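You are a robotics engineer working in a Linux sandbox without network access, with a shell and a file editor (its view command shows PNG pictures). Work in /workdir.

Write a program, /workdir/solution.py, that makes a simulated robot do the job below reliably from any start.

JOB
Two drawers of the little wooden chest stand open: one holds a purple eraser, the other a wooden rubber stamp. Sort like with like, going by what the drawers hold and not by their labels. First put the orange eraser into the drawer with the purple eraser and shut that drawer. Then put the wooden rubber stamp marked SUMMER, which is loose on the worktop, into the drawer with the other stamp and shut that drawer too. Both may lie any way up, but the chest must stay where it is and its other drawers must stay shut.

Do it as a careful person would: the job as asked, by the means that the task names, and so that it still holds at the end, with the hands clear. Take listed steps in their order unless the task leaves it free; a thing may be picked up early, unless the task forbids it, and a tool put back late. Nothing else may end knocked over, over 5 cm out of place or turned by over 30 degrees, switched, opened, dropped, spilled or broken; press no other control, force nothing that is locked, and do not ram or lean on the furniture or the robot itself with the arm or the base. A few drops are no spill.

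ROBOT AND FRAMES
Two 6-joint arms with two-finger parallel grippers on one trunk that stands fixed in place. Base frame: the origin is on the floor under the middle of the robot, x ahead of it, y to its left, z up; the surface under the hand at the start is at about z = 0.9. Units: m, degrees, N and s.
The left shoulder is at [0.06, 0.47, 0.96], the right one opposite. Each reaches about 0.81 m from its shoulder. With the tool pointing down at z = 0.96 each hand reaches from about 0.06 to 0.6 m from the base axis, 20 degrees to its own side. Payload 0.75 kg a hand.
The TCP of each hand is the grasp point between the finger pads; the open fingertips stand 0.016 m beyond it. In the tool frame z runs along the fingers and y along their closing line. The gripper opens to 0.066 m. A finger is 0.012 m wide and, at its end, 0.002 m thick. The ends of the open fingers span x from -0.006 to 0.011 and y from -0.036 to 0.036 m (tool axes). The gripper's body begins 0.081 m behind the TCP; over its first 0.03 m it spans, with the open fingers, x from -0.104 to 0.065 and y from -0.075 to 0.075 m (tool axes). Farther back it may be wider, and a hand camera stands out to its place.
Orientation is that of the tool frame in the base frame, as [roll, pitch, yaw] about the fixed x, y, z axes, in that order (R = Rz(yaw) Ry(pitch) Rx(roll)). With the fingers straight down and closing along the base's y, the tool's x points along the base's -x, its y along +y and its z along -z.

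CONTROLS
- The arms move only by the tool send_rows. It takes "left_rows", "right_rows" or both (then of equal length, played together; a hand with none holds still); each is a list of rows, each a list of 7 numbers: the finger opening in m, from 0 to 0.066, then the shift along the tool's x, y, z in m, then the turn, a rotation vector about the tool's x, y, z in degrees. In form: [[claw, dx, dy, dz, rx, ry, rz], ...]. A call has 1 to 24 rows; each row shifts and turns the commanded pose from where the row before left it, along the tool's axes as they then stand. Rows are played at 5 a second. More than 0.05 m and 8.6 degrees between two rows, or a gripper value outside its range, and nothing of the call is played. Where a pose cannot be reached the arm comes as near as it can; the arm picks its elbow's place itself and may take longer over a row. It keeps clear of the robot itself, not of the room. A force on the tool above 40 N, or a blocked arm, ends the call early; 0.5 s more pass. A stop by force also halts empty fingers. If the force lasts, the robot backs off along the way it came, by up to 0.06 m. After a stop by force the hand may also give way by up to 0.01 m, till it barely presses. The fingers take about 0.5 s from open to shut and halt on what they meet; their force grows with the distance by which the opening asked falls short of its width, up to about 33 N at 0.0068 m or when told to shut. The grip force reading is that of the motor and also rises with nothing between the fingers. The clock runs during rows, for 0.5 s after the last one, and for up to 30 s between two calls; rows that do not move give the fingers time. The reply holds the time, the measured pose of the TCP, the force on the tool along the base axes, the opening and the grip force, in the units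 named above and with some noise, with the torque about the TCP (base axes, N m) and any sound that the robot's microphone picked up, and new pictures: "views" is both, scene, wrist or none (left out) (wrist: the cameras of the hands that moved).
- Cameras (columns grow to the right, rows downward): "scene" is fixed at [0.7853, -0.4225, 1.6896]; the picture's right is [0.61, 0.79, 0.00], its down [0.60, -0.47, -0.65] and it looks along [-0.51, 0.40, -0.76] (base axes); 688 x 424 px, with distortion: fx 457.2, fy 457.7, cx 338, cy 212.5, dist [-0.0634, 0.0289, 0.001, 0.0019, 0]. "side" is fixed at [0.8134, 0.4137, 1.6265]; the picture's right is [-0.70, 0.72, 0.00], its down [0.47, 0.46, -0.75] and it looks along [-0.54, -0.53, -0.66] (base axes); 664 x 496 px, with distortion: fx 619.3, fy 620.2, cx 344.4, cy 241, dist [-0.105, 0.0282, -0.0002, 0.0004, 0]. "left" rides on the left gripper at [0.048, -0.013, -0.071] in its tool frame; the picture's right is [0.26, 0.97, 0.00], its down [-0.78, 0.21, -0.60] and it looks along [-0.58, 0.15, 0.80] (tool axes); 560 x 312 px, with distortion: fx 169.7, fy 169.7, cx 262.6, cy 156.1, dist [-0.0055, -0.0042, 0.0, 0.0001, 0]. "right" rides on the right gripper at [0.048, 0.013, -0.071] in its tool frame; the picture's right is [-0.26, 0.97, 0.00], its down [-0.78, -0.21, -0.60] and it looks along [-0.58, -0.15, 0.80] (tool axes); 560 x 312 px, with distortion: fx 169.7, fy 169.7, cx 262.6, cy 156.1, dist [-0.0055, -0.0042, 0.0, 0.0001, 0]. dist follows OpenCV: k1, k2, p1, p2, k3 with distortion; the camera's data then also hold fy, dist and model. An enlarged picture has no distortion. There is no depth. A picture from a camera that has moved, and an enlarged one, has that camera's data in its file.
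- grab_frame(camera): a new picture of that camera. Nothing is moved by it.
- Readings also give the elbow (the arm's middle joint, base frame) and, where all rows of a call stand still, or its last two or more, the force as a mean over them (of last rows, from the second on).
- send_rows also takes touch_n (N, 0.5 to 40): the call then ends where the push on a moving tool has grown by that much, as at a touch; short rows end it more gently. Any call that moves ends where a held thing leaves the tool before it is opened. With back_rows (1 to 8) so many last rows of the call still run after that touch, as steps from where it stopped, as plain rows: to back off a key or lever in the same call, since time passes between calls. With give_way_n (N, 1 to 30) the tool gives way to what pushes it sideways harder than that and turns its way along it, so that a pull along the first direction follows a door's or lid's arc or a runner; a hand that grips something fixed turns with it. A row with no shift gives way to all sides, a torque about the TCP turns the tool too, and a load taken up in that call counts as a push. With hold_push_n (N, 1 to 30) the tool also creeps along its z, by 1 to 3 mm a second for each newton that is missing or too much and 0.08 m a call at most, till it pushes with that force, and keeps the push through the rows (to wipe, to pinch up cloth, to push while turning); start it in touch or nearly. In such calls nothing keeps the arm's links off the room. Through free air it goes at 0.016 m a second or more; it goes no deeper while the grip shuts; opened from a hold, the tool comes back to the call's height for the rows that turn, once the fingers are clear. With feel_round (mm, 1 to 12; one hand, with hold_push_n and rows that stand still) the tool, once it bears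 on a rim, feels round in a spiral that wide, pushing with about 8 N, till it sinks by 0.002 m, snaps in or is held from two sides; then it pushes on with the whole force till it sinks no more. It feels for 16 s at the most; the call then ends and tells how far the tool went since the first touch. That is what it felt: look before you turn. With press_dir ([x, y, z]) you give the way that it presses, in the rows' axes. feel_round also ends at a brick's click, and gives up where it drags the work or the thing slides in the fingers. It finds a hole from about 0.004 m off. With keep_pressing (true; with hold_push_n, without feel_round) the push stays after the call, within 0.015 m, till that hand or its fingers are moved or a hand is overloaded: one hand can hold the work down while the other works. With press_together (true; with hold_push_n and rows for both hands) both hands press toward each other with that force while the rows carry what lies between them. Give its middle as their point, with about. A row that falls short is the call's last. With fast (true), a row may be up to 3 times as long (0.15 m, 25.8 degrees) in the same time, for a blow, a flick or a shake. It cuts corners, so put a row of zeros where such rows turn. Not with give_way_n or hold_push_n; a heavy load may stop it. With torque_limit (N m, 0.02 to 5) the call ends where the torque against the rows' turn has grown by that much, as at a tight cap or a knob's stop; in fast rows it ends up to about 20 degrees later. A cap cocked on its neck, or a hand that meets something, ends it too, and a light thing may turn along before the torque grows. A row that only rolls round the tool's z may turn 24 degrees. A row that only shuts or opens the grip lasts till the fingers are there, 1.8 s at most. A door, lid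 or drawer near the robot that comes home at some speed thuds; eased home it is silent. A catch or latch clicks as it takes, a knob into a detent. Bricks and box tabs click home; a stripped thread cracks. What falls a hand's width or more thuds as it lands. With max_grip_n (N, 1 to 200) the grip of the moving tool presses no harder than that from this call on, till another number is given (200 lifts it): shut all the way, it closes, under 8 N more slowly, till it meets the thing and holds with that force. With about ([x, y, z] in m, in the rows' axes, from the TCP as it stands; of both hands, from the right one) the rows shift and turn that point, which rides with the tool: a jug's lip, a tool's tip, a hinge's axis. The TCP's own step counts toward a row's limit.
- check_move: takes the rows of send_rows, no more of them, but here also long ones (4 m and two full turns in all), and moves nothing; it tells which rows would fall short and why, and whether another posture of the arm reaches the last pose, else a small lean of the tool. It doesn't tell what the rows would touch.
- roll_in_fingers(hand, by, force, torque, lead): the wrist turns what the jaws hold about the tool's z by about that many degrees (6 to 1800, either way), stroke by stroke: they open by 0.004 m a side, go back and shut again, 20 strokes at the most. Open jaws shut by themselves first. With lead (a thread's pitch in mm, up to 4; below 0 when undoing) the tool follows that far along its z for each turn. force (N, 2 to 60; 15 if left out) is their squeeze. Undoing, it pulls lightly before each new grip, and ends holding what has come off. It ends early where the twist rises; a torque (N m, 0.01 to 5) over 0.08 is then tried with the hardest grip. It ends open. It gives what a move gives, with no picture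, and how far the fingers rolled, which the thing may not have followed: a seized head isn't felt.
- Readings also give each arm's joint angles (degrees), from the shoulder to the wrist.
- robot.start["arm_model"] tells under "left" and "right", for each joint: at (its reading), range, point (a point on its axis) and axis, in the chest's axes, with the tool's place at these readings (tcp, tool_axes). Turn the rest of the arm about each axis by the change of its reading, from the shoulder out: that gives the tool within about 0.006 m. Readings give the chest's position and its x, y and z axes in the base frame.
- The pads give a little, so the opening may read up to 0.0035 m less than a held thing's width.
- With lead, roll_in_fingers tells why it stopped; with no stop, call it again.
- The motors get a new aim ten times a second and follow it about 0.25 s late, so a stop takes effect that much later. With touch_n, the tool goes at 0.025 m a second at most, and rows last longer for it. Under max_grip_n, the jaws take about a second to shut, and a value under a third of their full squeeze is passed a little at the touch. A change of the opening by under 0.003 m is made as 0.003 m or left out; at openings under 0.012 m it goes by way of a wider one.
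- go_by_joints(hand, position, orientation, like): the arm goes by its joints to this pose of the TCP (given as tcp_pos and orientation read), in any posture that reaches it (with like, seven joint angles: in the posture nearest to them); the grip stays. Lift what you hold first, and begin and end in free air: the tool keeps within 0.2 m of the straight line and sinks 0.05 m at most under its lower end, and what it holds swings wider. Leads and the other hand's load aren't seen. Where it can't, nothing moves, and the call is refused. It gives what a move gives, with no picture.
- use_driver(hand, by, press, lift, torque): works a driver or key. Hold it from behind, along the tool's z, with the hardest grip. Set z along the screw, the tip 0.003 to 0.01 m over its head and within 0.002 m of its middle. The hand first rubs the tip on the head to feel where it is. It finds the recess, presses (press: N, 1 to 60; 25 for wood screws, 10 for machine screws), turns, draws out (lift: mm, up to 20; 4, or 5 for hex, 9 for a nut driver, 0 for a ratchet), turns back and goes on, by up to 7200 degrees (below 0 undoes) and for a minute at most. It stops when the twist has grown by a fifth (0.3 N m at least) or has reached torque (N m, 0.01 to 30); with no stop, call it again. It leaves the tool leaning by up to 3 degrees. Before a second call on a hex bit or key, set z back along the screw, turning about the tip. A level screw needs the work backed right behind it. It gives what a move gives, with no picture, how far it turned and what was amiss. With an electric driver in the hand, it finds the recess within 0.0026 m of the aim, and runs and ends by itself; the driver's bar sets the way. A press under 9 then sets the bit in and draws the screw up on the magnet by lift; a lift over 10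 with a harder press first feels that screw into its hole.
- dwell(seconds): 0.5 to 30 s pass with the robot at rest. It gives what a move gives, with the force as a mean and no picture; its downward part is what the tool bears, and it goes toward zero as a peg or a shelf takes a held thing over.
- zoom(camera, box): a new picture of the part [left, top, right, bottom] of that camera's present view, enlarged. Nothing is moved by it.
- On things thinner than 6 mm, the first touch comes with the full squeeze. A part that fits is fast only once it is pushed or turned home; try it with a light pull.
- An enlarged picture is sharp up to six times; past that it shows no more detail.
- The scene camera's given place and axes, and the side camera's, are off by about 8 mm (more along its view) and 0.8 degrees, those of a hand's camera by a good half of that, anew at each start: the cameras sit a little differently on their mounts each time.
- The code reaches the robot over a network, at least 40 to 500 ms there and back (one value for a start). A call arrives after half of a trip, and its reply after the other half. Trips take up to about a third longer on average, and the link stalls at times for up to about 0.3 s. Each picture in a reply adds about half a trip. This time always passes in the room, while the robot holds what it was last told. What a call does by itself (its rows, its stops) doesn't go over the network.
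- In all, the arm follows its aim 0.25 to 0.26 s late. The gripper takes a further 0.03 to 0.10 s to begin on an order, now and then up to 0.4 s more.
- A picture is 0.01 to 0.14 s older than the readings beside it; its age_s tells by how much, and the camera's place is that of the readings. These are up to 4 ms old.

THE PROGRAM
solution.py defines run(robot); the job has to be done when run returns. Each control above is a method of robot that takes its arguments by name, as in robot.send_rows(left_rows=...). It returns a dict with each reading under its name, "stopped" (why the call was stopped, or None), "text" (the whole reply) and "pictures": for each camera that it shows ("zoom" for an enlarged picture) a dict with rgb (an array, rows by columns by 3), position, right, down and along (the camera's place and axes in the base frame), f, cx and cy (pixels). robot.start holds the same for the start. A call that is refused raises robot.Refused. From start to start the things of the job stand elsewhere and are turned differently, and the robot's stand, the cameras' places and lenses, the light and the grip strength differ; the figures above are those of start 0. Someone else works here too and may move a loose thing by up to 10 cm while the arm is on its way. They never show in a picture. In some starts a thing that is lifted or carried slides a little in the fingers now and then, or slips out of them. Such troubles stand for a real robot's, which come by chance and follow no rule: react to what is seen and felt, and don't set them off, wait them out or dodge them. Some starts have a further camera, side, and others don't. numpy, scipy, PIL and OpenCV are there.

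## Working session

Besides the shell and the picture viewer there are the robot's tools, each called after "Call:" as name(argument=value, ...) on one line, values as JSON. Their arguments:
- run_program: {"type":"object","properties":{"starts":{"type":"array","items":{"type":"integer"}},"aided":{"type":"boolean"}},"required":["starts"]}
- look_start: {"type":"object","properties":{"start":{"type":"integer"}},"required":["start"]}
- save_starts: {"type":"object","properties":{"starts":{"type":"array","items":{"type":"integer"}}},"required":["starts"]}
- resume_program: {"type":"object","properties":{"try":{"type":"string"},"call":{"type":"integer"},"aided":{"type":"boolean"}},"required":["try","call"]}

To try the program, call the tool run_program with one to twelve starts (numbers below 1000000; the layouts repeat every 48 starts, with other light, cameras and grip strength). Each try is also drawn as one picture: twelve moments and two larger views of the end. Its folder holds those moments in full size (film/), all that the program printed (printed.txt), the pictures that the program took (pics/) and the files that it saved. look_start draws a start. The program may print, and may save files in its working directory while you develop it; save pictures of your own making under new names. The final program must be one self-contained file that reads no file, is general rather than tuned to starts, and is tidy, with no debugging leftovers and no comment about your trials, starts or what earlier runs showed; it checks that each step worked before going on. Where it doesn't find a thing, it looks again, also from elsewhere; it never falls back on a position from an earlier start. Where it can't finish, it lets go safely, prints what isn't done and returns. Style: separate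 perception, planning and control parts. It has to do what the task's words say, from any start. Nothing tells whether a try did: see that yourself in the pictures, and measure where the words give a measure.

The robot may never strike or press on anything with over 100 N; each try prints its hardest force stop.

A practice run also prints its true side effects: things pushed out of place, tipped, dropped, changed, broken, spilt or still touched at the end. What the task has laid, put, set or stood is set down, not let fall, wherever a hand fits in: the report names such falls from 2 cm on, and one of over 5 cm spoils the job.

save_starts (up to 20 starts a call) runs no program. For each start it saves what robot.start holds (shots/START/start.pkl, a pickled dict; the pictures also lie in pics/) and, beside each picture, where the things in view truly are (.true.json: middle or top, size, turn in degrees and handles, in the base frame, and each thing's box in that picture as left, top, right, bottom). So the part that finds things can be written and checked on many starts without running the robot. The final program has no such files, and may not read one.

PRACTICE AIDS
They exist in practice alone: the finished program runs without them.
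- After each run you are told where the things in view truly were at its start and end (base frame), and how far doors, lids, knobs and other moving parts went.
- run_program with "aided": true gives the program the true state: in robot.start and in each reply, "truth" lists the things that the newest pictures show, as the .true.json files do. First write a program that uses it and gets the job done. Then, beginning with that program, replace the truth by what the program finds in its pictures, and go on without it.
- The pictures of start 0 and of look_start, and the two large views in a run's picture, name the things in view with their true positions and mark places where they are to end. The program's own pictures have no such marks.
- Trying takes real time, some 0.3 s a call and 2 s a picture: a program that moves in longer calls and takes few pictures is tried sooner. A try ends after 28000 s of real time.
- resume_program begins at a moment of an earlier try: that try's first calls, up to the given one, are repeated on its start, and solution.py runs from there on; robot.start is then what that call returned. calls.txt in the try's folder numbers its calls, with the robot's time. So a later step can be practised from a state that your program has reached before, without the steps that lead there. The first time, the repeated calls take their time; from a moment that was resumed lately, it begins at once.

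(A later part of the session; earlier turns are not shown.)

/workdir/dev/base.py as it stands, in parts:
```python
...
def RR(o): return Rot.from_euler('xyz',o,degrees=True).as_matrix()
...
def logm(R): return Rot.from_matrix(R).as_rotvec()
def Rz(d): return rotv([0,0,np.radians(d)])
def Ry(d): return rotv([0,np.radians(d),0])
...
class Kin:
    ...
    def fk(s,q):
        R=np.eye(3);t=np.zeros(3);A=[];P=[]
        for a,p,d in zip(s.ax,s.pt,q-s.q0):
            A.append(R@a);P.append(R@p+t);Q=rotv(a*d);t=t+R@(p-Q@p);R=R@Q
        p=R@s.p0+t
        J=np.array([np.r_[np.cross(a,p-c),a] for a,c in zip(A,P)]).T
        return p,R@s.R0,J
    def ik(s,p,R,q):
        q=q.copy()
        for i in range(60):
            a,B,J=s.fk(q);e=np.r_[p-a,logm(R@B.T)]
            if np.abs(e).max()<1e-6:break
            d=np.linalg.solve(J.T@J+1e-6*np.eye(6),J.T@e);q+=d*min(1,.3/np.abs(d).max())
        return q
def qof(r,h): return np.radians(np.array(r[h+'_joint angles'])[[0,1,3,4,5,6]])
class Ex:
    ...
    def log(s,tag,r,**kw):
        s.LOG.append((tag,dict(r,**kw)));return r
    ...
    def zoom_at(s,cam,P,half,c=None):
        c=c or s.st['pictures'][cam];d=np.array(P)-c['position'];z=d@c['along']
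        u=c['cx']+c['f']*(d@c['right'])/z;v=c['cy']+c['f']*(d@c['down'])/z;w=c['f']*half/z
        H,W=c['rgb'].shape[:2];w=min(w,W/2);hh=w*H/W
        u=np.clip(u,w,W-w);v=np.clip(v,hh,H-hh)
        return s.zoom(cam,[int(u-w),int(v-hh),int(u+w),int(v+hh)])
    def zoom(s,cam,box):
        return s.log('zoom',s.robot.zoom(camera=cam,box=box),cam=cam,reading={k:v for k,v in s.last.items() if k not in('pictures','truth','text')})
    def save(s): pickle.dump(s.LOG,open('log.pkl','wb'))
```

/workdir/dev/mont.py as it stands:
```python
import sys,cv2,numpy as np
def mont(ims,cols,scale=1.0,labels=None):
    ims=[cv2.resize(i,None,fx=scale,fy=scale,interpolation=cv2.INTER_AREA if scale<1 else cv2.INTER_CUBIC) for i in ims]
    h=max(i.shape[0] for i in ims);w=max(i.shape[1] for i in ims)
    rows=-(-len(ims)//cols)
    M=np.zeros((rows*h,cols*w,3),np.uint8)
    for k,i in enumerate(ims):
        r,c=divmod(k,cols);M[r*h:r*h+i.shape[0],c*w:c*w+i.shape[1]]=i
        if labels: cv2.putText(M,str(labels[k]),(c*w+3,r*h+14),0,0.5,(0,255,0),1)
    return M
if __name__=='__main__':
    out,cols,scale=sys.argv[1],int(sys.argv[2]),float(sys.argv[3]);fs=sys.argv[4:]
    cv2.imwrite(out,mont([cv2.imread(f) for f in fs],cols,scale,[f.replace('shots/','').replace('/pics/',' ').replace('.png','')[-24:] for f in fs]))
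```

View /tmp/m.png

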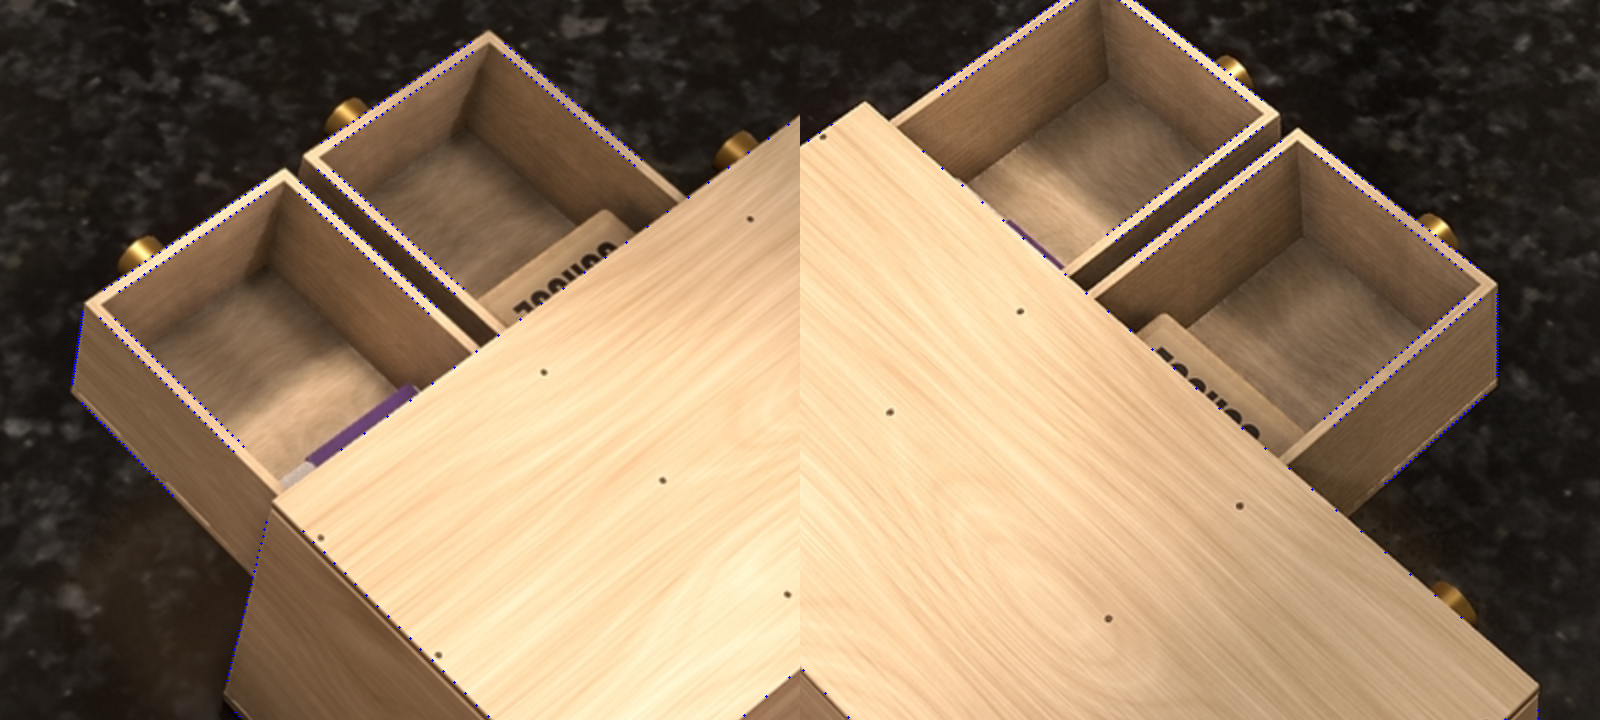

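```bash
cd /workdir
cat > dev/feas.py <<'E'
import sys;sys.path.insert(0,'dev')
from base import *
from scipy.optimize import differential_evolution as de
def finger(g):
    P=[]
    for d in np.r_[0:50:3,50:80:8]:
        x0=-4-.38*d;x1=9+.22*d if d<55 else 30;y1=2+min(.49*d,28)
        for s in(-1,1):
            P+=[(x,s*(g/2+y),16-d) for x in(x0,(x0+x1)/2,x1) for y in(.09*d,y1)]
    return np.array(P)
def boxp(lo,hi,st):
    G=np.stack(np.meshgrid(*[np.linspace(a,b,int((b-a)/st)+2) for a,b in zip(lo,hi)]),-1).reshape(-1,3)
    return G[((G==lo)|(G==hi)).sum(1)>=2]
body=np.r_[boxp((-35,-76,-110),(28,76,-81),20),boxp((-104,-24,-145),(-60,24,-95),20),boxp((33,-25,-92),(65,25,-65),20)]
def env(kind):
    B=[((0,-120,100),(110,120,104)),((0,-120,0),(110,120,54))]
    y=0 if kind=='stamp' else -78.67
    B+=[((-75,y-36,55),(-72,y+36,98)),((-75,y-36,55),(30,y-33,98)),((-75,y+33,55),(30,y+36,98)),((0,y+36,0),(110,120,104)),((0,-120,0),(110,y-36,104))]
    if kind=='stamp':B+=[((-19,-27,58),(9,27,84))]
    else:B+=[((-75,-36,55),(0,36,98))]
    return np.array(B,float),y
def reach(tip,R,S):
    W=tip-215.7*R[...,2]-S;return np.linalg.norm(W,axis=-1)
def ev(X,kind,S,flip,drop,dmax,info=False):
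    ph,al,be,ga,s,x,y=X;L,W,H={'stamp':(54,28,26),'eraser':(62,22,12)}[kind];B,y0=env(kind)
    Ro=Rot.from_euler('ZYX',np.c_[ph,ga,be],degrees=True).as_matrix()
    Rt=Ro@Rot.from_euler('y',al[:,None],degrees=True).as_matrix()@(Rz(180) if flip else np.eye(3))@D
    O=np.einsum('nij,pj->npi',Ro,boxp((-L/2,-W/2,-H/2),(L/2,W/2,H/2),6))
    c=np.c_[x,y+y0,58+drop-O[...,2].min(1)]
    if kind=='eraser':
        Q=O+c[:,None];c[:,2]+=np.maximum(0,np.where(Q[...,0]>-16,72-Q[...,2],-99).max(1))
    tip=c+np.einsum('nij,nj->ni',Ro,np.c_[s,0*s,0*s+(H/2-10 if kind=='stamp' else -H/2+4)])
    P=np.einsum('nij,pj->npi',Rt,np.r_[finger(W+3),body]-[2.5,0,16])+tip[:,None]
    P=np.concatenate([P,O+c[:,None],O+c[:,None]+[0,0,20]],1)
    d=np.maximum(B[:,0]-P[:,:,None],P[:,:,None]-B[:,1]);cl=(np.linalg.norm(np.maximum(d,0),axis=-1)+np.minimum(d.max(-1),0)).min((1,2))
    r=reach(tip+[0,0,46-drop],Rt,S)
    if info:return cl,r,np.degrees(np.arccos(-Rt[:,2,2]))
    return -cl+np.maximum(0,r-dmax)*.5+.01*(abs(be)+abs(ga))+.005*abs(al)
if __name__=='__main__':
  for kind in('stamp','eraser'):
    for cx,cy,h in((545,-50,-1),(545,0,1),(595,-50,-1),(595,100,1),(545,-50,1),(545,50,-1)):
      S=np.array([60-cx,470*h-cy,60.])
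      for flip in(0,1):
        r=de(ev,[(-120,120),(-10,55),(-25,25),(-15,15),(-12,12),(-55,-25),(-10,10)],args=(kind,S,flip,8,580),vectorized=True,updating='deferred',maxiter=45,popsize=10,seed=0,polish=False,tol=0) if 0 else de(ev,[(-120,120),(-55,10),(-25,25),(-15,15),(-12,12),(-55,-25),(-10,10)],args=(kind,S,flip,8,580),vectorized=True,updating='deferred',maxiter=70,popsize=10,seed=0,polish=False,tol=0)
        print(kind,cx,cy,'LR'[h<0],'camup' if flip else 'camdn',np.round(r.x).astype(int),np.round(np.ravel(ev(r.x[:,None],kind,S,flip,8,580,True)),1),flush=True)
E
time python3 dev/feas.py
```

```text
stamp 545 -50 R camdn [ 90 -30   2 -12  12 -41   0] [  3.8 579.9  41.9]
stamp 545 -50 R camup [ 91 -24  -2 -15   8 -38   0] [  3.5 579.1  38.7]
stamp 545 0 L camdn [-77 -34  -3  -9   6 -39   1] [5.000e-01 5.805e+02 4.360e+01]
stamp 545 0 L camup [-68 -24   7 -14   2 -44   1] [-2.000e-01  5.636e+02  3.890e+01]
stamp 595 -50 R camdn [ 59 -24 -23 -14   6 -40   2] [  0.  555.9  44.4]
stamp 595 -50 R camup [ 40 -42  -6   4  10 -49   3] [ -0.6 573.1  37.8]
stamp 595 100 L camdn [-90 -32   4 -15  11 -37   0] [  3.3 578.7  46.3]
stamp 595 100 L camup [  0 -25  -2 -12  11 -52  -1] [  1.1 568.9  37.1]
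stamp 545 -50 L camdn [-34 -45 -11   2   5 -49  -1] [-3.000e-01  5.772e+02  4.410e+01]
stamp 545 -50 L camup [-71 -46   0  -2  -1 -42   2] [ -0.7 571.5  48.1]
stamp 545 50 R camdn [ 79 -37 -12 -12   5 -42   2] [-4.000e-01  5.691e+02  5.080e+01]
stamp 545 50 R camup [ 91 -48 -12  -1 -11 -36  -2] [-4.000e-01  5.783e+02  5.050e+01]
eraser 545 -50 R camdn [  0 -13   1   0 -12 -36   1] [  5.  578.5  13.3]
eraser 545 -50 R camup [  0 -12   6   0  -4 -36   3] [  5. 580.  13.]
eraser 545 0 L camdn [-21 -47  -5  -9  -8 -43  -5] [ -0.9 573.9  56.1]
eraser 545 0 L camup [-23 -51  -5  -6  -2 -53  -3] [ -0.8 565.5  57.4]
eraser 595 -50 R camdn [  0 -43   0  15 -10 -36   4] [  4.5 577.7  27.9]
eraser 595 -50 R camup [  2 -41   8  15   3 -36   4] [  4.5 577.7  26.8]
eraser 595 100 L camdn [-42 -50  15  10  -2 -31   2] [-1.00e-01  5.78e+02  4.20e+01]
eraser 595 100 L camup [ -1 -51   6 -12   1 -51  -1] [-5.000e-01  5.663e+02  6.360e+01]
eraser 545 -50 L camdn [-24 -51 -16 -11 -11 -53  -9] [ -0.7 578.2  63.6]
eraser 545 -50 L camup [-28 -54   2 -15  -6 -54  -2] [ -0.8 579.3  69.1]
eraser 545 50 R camdn [  4 -42  17  15  -5 -36   6] [  4.5 579.6  31.5]
eraser 545 50 R camup [ 45 -31   7  -1   9 -36   2] [ -0.  575.7  33. ]
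real	0m56.390s
user	0m49.565s
sys	0m6.976s
```

```bash
cd /workdir
cat >> dev/base.py <<'E'
class Ex2(Ex):
    def __init__(s,robot):
        super().__init__(robot);s.q={h:s.kin[h].ik(*s.cmd[h],qof(s.st,h)) for h in s.kin}
    def play(s,h,Q,g=.066,rest=2,**kw):
        p0,R0=s.cmd[h];rows=[]
        for q in Q:
            p,R,_=s.kin[h].fk(q);rows.append([g,*(R0.T@(p-p0)),*np.degrees(logm(R0.T@R))]);p0,R0=p,R
        rows+=[[g,0,0,0,0,0,0]]*rest
        for i in range(0,len(rows),24):
            r=s.robot.send_rows(**{h+'_rows':[list(map(float,x)) for x in rows[i:i+24]]},**kw)
            if r['stopped'] or 'reach' in r['text']:print('!!',r['stopped'],[l for l in r['text'].split('\n') if 'reach' in l])
        s.cmd[h]=(p0,R0);s.q[h]=Q[-1];s.last=r
        qm=s.kin[h].ik(np.array(r[h+'_tcp_pos']),RR(r[h+'_orientation']),qof(r,h))
        return s.log('go',r,hand=h,cmd=(p0,R0),g=g,qc=Q[-1],qm=qm)
    def solve(s,h,p,R):
        best=None;sg=1 if h=='left' else -1
        for q6 in(-2,0,2):
            q=s.kin[h].ik(np.array(p,float),R,np.array([.7,.1,1.2,0,1.4,q6]));q=(q+np.pi)%(2*np.pi)-np.pi
            if q[4]>0 and q[2]>.2 and abs(q[3])<2:best=q
        assert best is not None and np.abs(s.kin[h].fk(best)[0]-p).max()<1e-4 and np.all(np.abs(np.degrees(best))<[175,70,178,175,125,174]),(p,best)
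        return best
    def jgo(s,h,p,R,**kw):
        q=s.solve(h,p,R);q0=s.q[h];a,B,_=s.kin[h].fk(q0)
        n=int(max(1,np.linalg.norm(a-p)/.02,np.degrees(np.abs(q-q0)).sum()/7))+1
        return s.play(h,[q0+(q-q0)*(k+1)/n for k in range(n)],**kw)
E
cat dev/base.py - > solution.py <<'E'
def run(robot):
    x=Ex2(robot)
    th=[t for t in robot.start['truth'] if t['name']=='gems drawer'][0];cx,cy=th['centre'][0]+.027,th['centre'][1]
    h,o=('left','right') if cy>0 else ('right','left');sg=1 if h=='left' else -1
    x.jgo(o,[.3,-.45*sg,1.15],D)
    def look(P=None):
        x.zoom(h,[0,0,560,312]);x.zoom(h,[110,40,410,207])
    def pose(tip,R,**kw):
        return x.jgo(h,np.array(tip)-.016*R[:,2],R,**kw)
    x.zoom_at('scene',[cx,cy,.96],.2)
    for flip in(0,180):
        R=Rz(-80*sg)@Ry(-42)@Rz(flip*sg)@D
        pose([cx-.16,cy+.1*sg,1.12],R);look()
        pose([cx-.06,cy+.03*sg,1.06],R,g=.028);look()
        pose([cx-.04,cy,1.025],R,g=.028);look()
        pose([cx-.16,cy+.1*sg,1.12],R)
    R=Rz(0)@Ry(-40)@D
    pose([cx-.18,cy,1.12],R);look()
    pose([cx-.04,cy,1.03],R,g=.022);look()
    R=Rz(-80*sg)@Ry(-42)@D
    pose([cx-.10,cy+.05*sg,1.09],R);pose([cx-.06,cy,1.05],R)
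    q0=x.q[h].copy()
    for j in range(6):
        out=[]
        for a in(.5,1,1.5,2,1.5,1,.5,0,-.5,-1,-1.5,-1,-.5,0):
            r=x.play(h,[q0+np.eye(6)[j]*np.radians(a)],rest=1);out.append(np.degrees(x.LOG[-1][1]['qm']-q0)[j])
        print(j,np.round(out,2).tolist())
    for k in range(6):
        d=np.radians(np.random.default_rng(k).choice([-2,2],6));x.play(h,[q0+d],rest=1);x.play(h,[q0],rest=1);a=x.LOG[-1][1]
        x.zoom(h,[0,0,560,312])
        x.play(h,[q0+np.radians(.9)*(1-i/10)*(-1)**i for i in range(11)],rest=1);b=x.LOG[-1][1]
        print(np.round(np.degrees(a['qm']-q0),2),np.round(1000*(a[h+'_tcp_pos']-a['cmd'][0]),1),'->',np.round(np.degrees(b['qm']-q0),2),np.round(1000*(b[h+'_tcp_pos']-b['cmd'][0]),1),b[h+'_force'])
    x.save()
E
```

```text
(no output)
```

Call:
run_program(starts=[0,10], aided=true)

```text
start 0: the program ran to its end; ended at 183 s after 143 calls; force stops 0; side effects: none; picture: runs/007_start0/film.png
truly, at the start (base frame, m): eraser middle [0.448, -0.297, 0.906], turned -9.0 degrees; inside of the tags drawer top [0.521, -0.029, 0.958], turned -90.0 degrees; tags drawer middle [0.518, -0.029, 0.97], slid to 0.075 (shut 0.0, open 0.075); summer stamp middle [0.321, 0.223, 0.913], turned 38.0 degrees; inside of the gems drawer top [0.521, 0.05, 0.958], turned -90.0 degrees; gems drawer middle [0.518, 0.05, 0.97], slid to 0.075 (shut 0.0, open 0.075); school stamp middle [0.54, 0.05, 0.971], turned -90.0 degrees; eraser middle [0.54, -0.028, 0.964], turned -90.0 degrees; buttons drawer middle [0.593, 0.129, 0.97], slid to 0.0 (shut 0.0, open 0.075); trim chest middle [0.6, 0.05, 0.952], turned -90.0 degrees; studs drawer middle [0.593, 0.129, 0.92], slid to 0.0 (shut 0.0, open 0.075); foam square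 middle [0.558, 0.306, 0.901], turned -90.0 degrees
truly, at the end (base frame, m): eraser middle [0.448, -0.297, 0.906], turned -9.0 degrees; inside of the tags drawer top [0.521, -0.029, 0.958], turned -90.0 degrees; tags drawer middle [0.518, -0.029, 0.97], slid to 0.075 (shut 0.0, open 0.075); summer stamp middle [0.321, 0.223, 0.913], turned 38.0 degrees; inside of the gems drawer top [0.521, 0.05, 0.958], turned -90.0 degrees; gems drawer middle [0.518, 0.05, 0.97], slid to 0.075 (shut 0.0, open 0.075); school stamp middle [0.54, 0.05, 0.971], turned -90.0 degrees; eraser middle [0.54, -0.028, 0.964], turned -90.0 degrees; buttons drawer middle [0.593, 0.129, 0.97], slid to 0.0 (shut 0.0, open 0.075); trim chest middle [0.6, 0.05, 0.952], turned -90.0 degrees; spares drawer middle [0.593, 0.05, 0.92], slid to 0.0 (shut 0.0, open 0.075); studs drawer middle [0.593, 0.129, 0.92], slid to 0.0 (shut 0.0, open 0.075); scraps drawer middle [0.593, -0.029, 0.92], slid to 0.0 (shut 0.0, open 0.075); foam square middle [0.57, 0.294, 0.901], turned -90.0 degrees; foam square middle [0.582, 0.294, 0.901], turned -90.0 degrees; foam square middle [0.558, 0.306, 0.901], turned -90.0 degrees
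truly, parts that move: tags drawer slides from 0 (shut) to 75 (open) mm: 75 at the start, 75 to 75 on the way, 75 at the end; gems drawer slides from 0 (shut) to 75 (open) mm: 75 at the start, 75 to 75 on the way, 75 at the end; buttons drawer slides from 0 (shut) to 75 (open) mm: 0 at the start, 0 to 0 on the way, 0 at the end; studs drawer slides from 0 (shut) to 75 (open) mm: 0 at the start, 0 to 0 on the way, 0 at the end; top right drawer unit drawer slides from 0 (shut) to 475 (open) mm: 0 at the start, 0 to 0 on the way, 0 at the end; spares drawer slides from 0 (shut) to 75 (open) mm: 0 at the start, 0 to 0 on the way, 0 at the end; top middle drawer unit drawer slides from 0 (shut) to 475 (open) mm: 0 at the start, 0 to 0 on the way, 0 at the end; scraps drawer slides from 0 (shut) to 75 (open) mm: 0 at the start, 0 to 0 on the way, 0 at the end
0 [0.05, 0.72, 1.28, 1.52, 1.43, 1.13, 0.4, -0.03, -0.54, -1.05, -1.64, -1.29, -0.79, -0.33]
1 [-0.11, 0.11, 0.72, 0.87, 0.86, 0.9, 0.86, 0.9, 0.9, 0.62, 0.33, 0.3, 0.23, 0.25]
2 [1.13, 1.3, 2.25, 2.26, 1.99, 1.92, 1.33, 0.99, 0.21, -0.7, -1.27, -0.91, -0.17, -0.09]
3 [0.41, 0.99, 1.46, 2.19, 2.25, 1.35, 0.98, 0.49, -0.16, -0.69, -1.28, -1.09, -0.53, 0.16]
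4 [0.08, 0.4, 1.0, 1.55, 1.6, 1.79, 0.65, 0.34, -0.25, -0.84, -0.92, -1.06, -0.81, -0.3]
5 [-0.13, 0.42, 0.94, 1.42, 1.47, 0.97, 0.01, 0.15, -0.48, -1.18, -2.02, -1.69, -0.74, -0.36]
[-0.21  1.57 -0.05  0.4   0.35 -0.68] [  2.1  -0.4 -15.5] -> [ 0.07  1.54 -0.34  0.05  0.29  0.22] [  1.4  -2.2 -13.7] [18.2, -12.5, 4.6]
[-0.56  1.62  0.48  0.46  0.24 -0.56] [  3.8   2.7 -19.3] -> [-0.25  1.18  0.73  0.4  -0.27 -0.51] [  2.1   0.7 -15.9] [14.7, -9.9, 2.6]
[ 0.07 -0.61 -0.08  0.02  0.01  0.15] [-1.3 -0.   6.8] -> [-0.02  0.11 -0.16  0.31  0.09 -0.13] [-0.1 -0.7  0.4] [-8.6, 4.1, -2.9]
[ 0.03 -0.1   0.38  0.3  -0.46 -0.32] [-0.2 -0.7 -0.4] -> [ 0.12 -0.13  0.89  0.16 -0.21 -0.12] [-2.4 -0.  -4.3] [-6.1, 3.9, -2.9]
[-0.26  1.65  0.18  0.36  0.9  -0.07] [  0.4   0.9 -18.6] -> [-0.13  0.89  0.25  0.22 -0.09 -0.13] [  1.6  -0.1 -10.3] [11.8, -8.2, 3.3]
[-0.09  1.04  0.36  0.79 -0.38 -0.42] [  1.3  -1.9 -11.2] -> [-0.02  0.97  0.89  0.22 -0.27 -0.16] [  0.1  -0.2 -15.2] [-1.7, 0.4, -6.5]

start 10: the program ran to its end; ended at 202 s after 142 calls; force stops 0; side effects: none; picture: runs/007_start10/film.png
truly, at the start (base frame, m): eraser middle [0.416, -0.158, 0.906], turned -45.0 degrees; inside of the tags drawer top [0.521, -0.129, 0.958], turned -90.0 degrees; tags drawer middle [0.518, -0.129, 0.97], slid to 0.075 (shut 0.0, open 0.075); summer stamp middle [0.435, 0.213, 0.913], turned 143.0 degrees; inside of the gems drawer top [0.521, -0.05, 0.958], turned -90.0 degrees; gems drawer middle [0.518, -0.05, 0.97], slid to 0.075 (shut 0.0, open 0.075); eraser middle [0.54, -0.128, 0.964], turned -90.0 degrees; school stamp middle [0.54, -0.05, 0.971], turned -90.0 degrees; foam square middle [0.533, 0.306, 0.901], turned -90.0 degrees; foam square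 middle [0.533, 0.293, 0.901], turned -90.0 degrees; foam square middle [0.545, 0.306, 0.901], turned -90.0 degrees; foam square middle [0.533, 0.281, 0.901], turned -90.0 degrees; trim chest middle [0.6, -0.05, 0.952], turned -90.0 degrees; foam square middle [0.545, 0.293, 0.901], turned -90.0 degrees; foam square middle [0.558, 0.306, 0.901], turned -90.0 degrees; foam square middle [0.533, 0.268, 0.901], turned -90.0 degrees
truly, at the end (base frame, m): eraser middle [0.416, -0.158, 0.906], turned -45.0 degrees; inside of the tags drawer top [0.521, -0.129, 0.958], turned -90.0 degrees; tags drawer middle [0.518, -0.129, 0.97], slid to 0.075 (shut 0.0, open 0.075); summer stamp middle [0.435, 0.213, 0.913], turned 143.0 degrees; inside of the gems drawer top [0.521, -0.05, 0.958], turned -90.0 degrees; gems drawer middle [0.518, -0.05, 0.97], slid to 0.075 (shut 0.0, open 0.075); school stamp middle [0.54, -0.05, 0.971], turned -90.0 degrees; eraser middle [0.54, -0.128, 0.964], turned -90.0 degrees; trim chest middle [0.6, -0.05, 0.952], turned -90.0 degrees; buttons drawer middle [0.593, 0.029, 0.97], slid to 0.0 (shut 0.0, open 0.075); spares drawer middle [0.593, -0.05, 0.92], slid to 0.0 (shut 0.0, open 0.075); studs drawer middle [0.593, 0.029, 0.92], slid to 0.0 (shut 0.0, open 0.075); foam square middle [0.57, 0.194, 0.901], turned -90.0 degrees; foam square middle [0.582, 0.194, 0.901], turned -90.0 degrees; foam square middle [0.558, 0.206, 0.901], turned -90.0 degrees; foam square middle [0.595, 0.194, 0.901], turned -90.0 degrees
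truly, parts that move: tags drawer slides from 0 (shut) to 75 (open) mm: 75 at the start, 75 to 75 on the way, 75 at the end; gems drawer slides from 0 (shut) to 75 (open) mm: 75 at the start, 75 to 75 on the way, 75 at the end; spares drawer slides from 0 (shut) to 75 (open) mm: 0 at the start, 0 to 0 on the way, 0 at the end; buttons drawer slides from 0 (shut) to 75 (open) mm: 0 at the start, 0 to 0 on the way, 0 at the end; studs drawer slides from 0 (shut) to 75 (open) mm: 0 at the start, 0 to 0 on the way, 0 at the end; scraps drawer slides from 0 (shut) to 75 (open) mm: 0 at the start, 0 to 0 on the way, 0 at the end
0 [0.33, 0.88, 1.21, 1.82, 1.37, 1.02, 0.53, 0.2, -0.42, -0.97, -1.33, -0.99, -0.59, -0.15]
1 [-0.03, 0.43, 0.98, 1.15, 1.18, 1.2, 1.2, 1.2, 1.16, 0.87, 0.35, 0.38, 0.33, 0.33]
2 [0.33, 0.98, 1.47, 2.07, 1.92, 1.29, 1.07, 0.14, -0.23, -0.47, -1.08, -1.16, -0.68, 0.13]
3 [0.23, 0.78, 1.56, 1.88, 1.88, 1.33, 1.0, 0.34, -0.19, -0.62, -1.2, -1.06, -0.65, -0.35]
4 [0.57, 0.99, 1.29, 1.64, 1.59, 1.16, 0.8, 0.26, -0.09, -0.59, -0.83, -0.87, -0.41, -0.17]
5 [0.31, 0.35, 1.04, 1.69, 1.68, 1.44, 0.69, 0.4, -0.44, -1.02, -1.01, -1.0, -0.55, -0.25]
[ 0.03  1.34  0.84 -0.01 -0.41 -0.46] [  1.1   0.6 -18.8] -> [-0.16  1.31  0.18  0.31  0.11 -0.43] [  1.8   0.3 -14.2] [15.9, 10.2, 5.1]
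[-0.25  1.57  0.5   0.32 -0.08 -0.32] [  2.6  -0.4 -18.8] -> [ 0.04  1.58 -0.28 -0.27  0.14  0.15] [  2.5   1.4 -14.8] [3.8, 2.7, -3.1]
[ 0.12  0.27 -1.11 -0.24 -0.13  0.16] [2.5 2.3 4.7] -> [ 0.03  0.49  0.27  0.11 -0.1  -0.16] [ 0.1  0.6 -6.5] [11.9, 7.7, 5.2]
[ 0.16 -0.5  -0.28 -0.11 -0.21  0.25] [-0.5  1.   7.1] -> [ 0.22 -0.   -0.13 -0.27  0.01  0.43] [-0.9  1.2  0.5] [-4.4, -1.9, -0.1]
[ 0.54  1.33  0.76 -0.06 -0.09  0.67] [ -3.3   4.  -18.7] -> [ 0.16  1.25  0.31  0.03 -0.14 -0.1 ] [  0.3   2.1 -14.6] [11.0, 8.7, 3.3]
[ 0.37  1.78 -0.53 -0.04 -0.05  0.69] [  1.1   5.1 -14.5] -> [ 0.06  1.54  0.15 -0.24 -0.11  0.05] [  2.1   1.2 -16.9] [20.4, 13.6, 5.7]
```

```bash
cd /workdir
python3 dev/mont.py /tmp/m.png 3 1 $(ls runs/007_start0/pics/*zoom.png | sed -n '2p;4p;6p;8p;10p;12p;14p;16p;17p')
```

```text
(no output)
```

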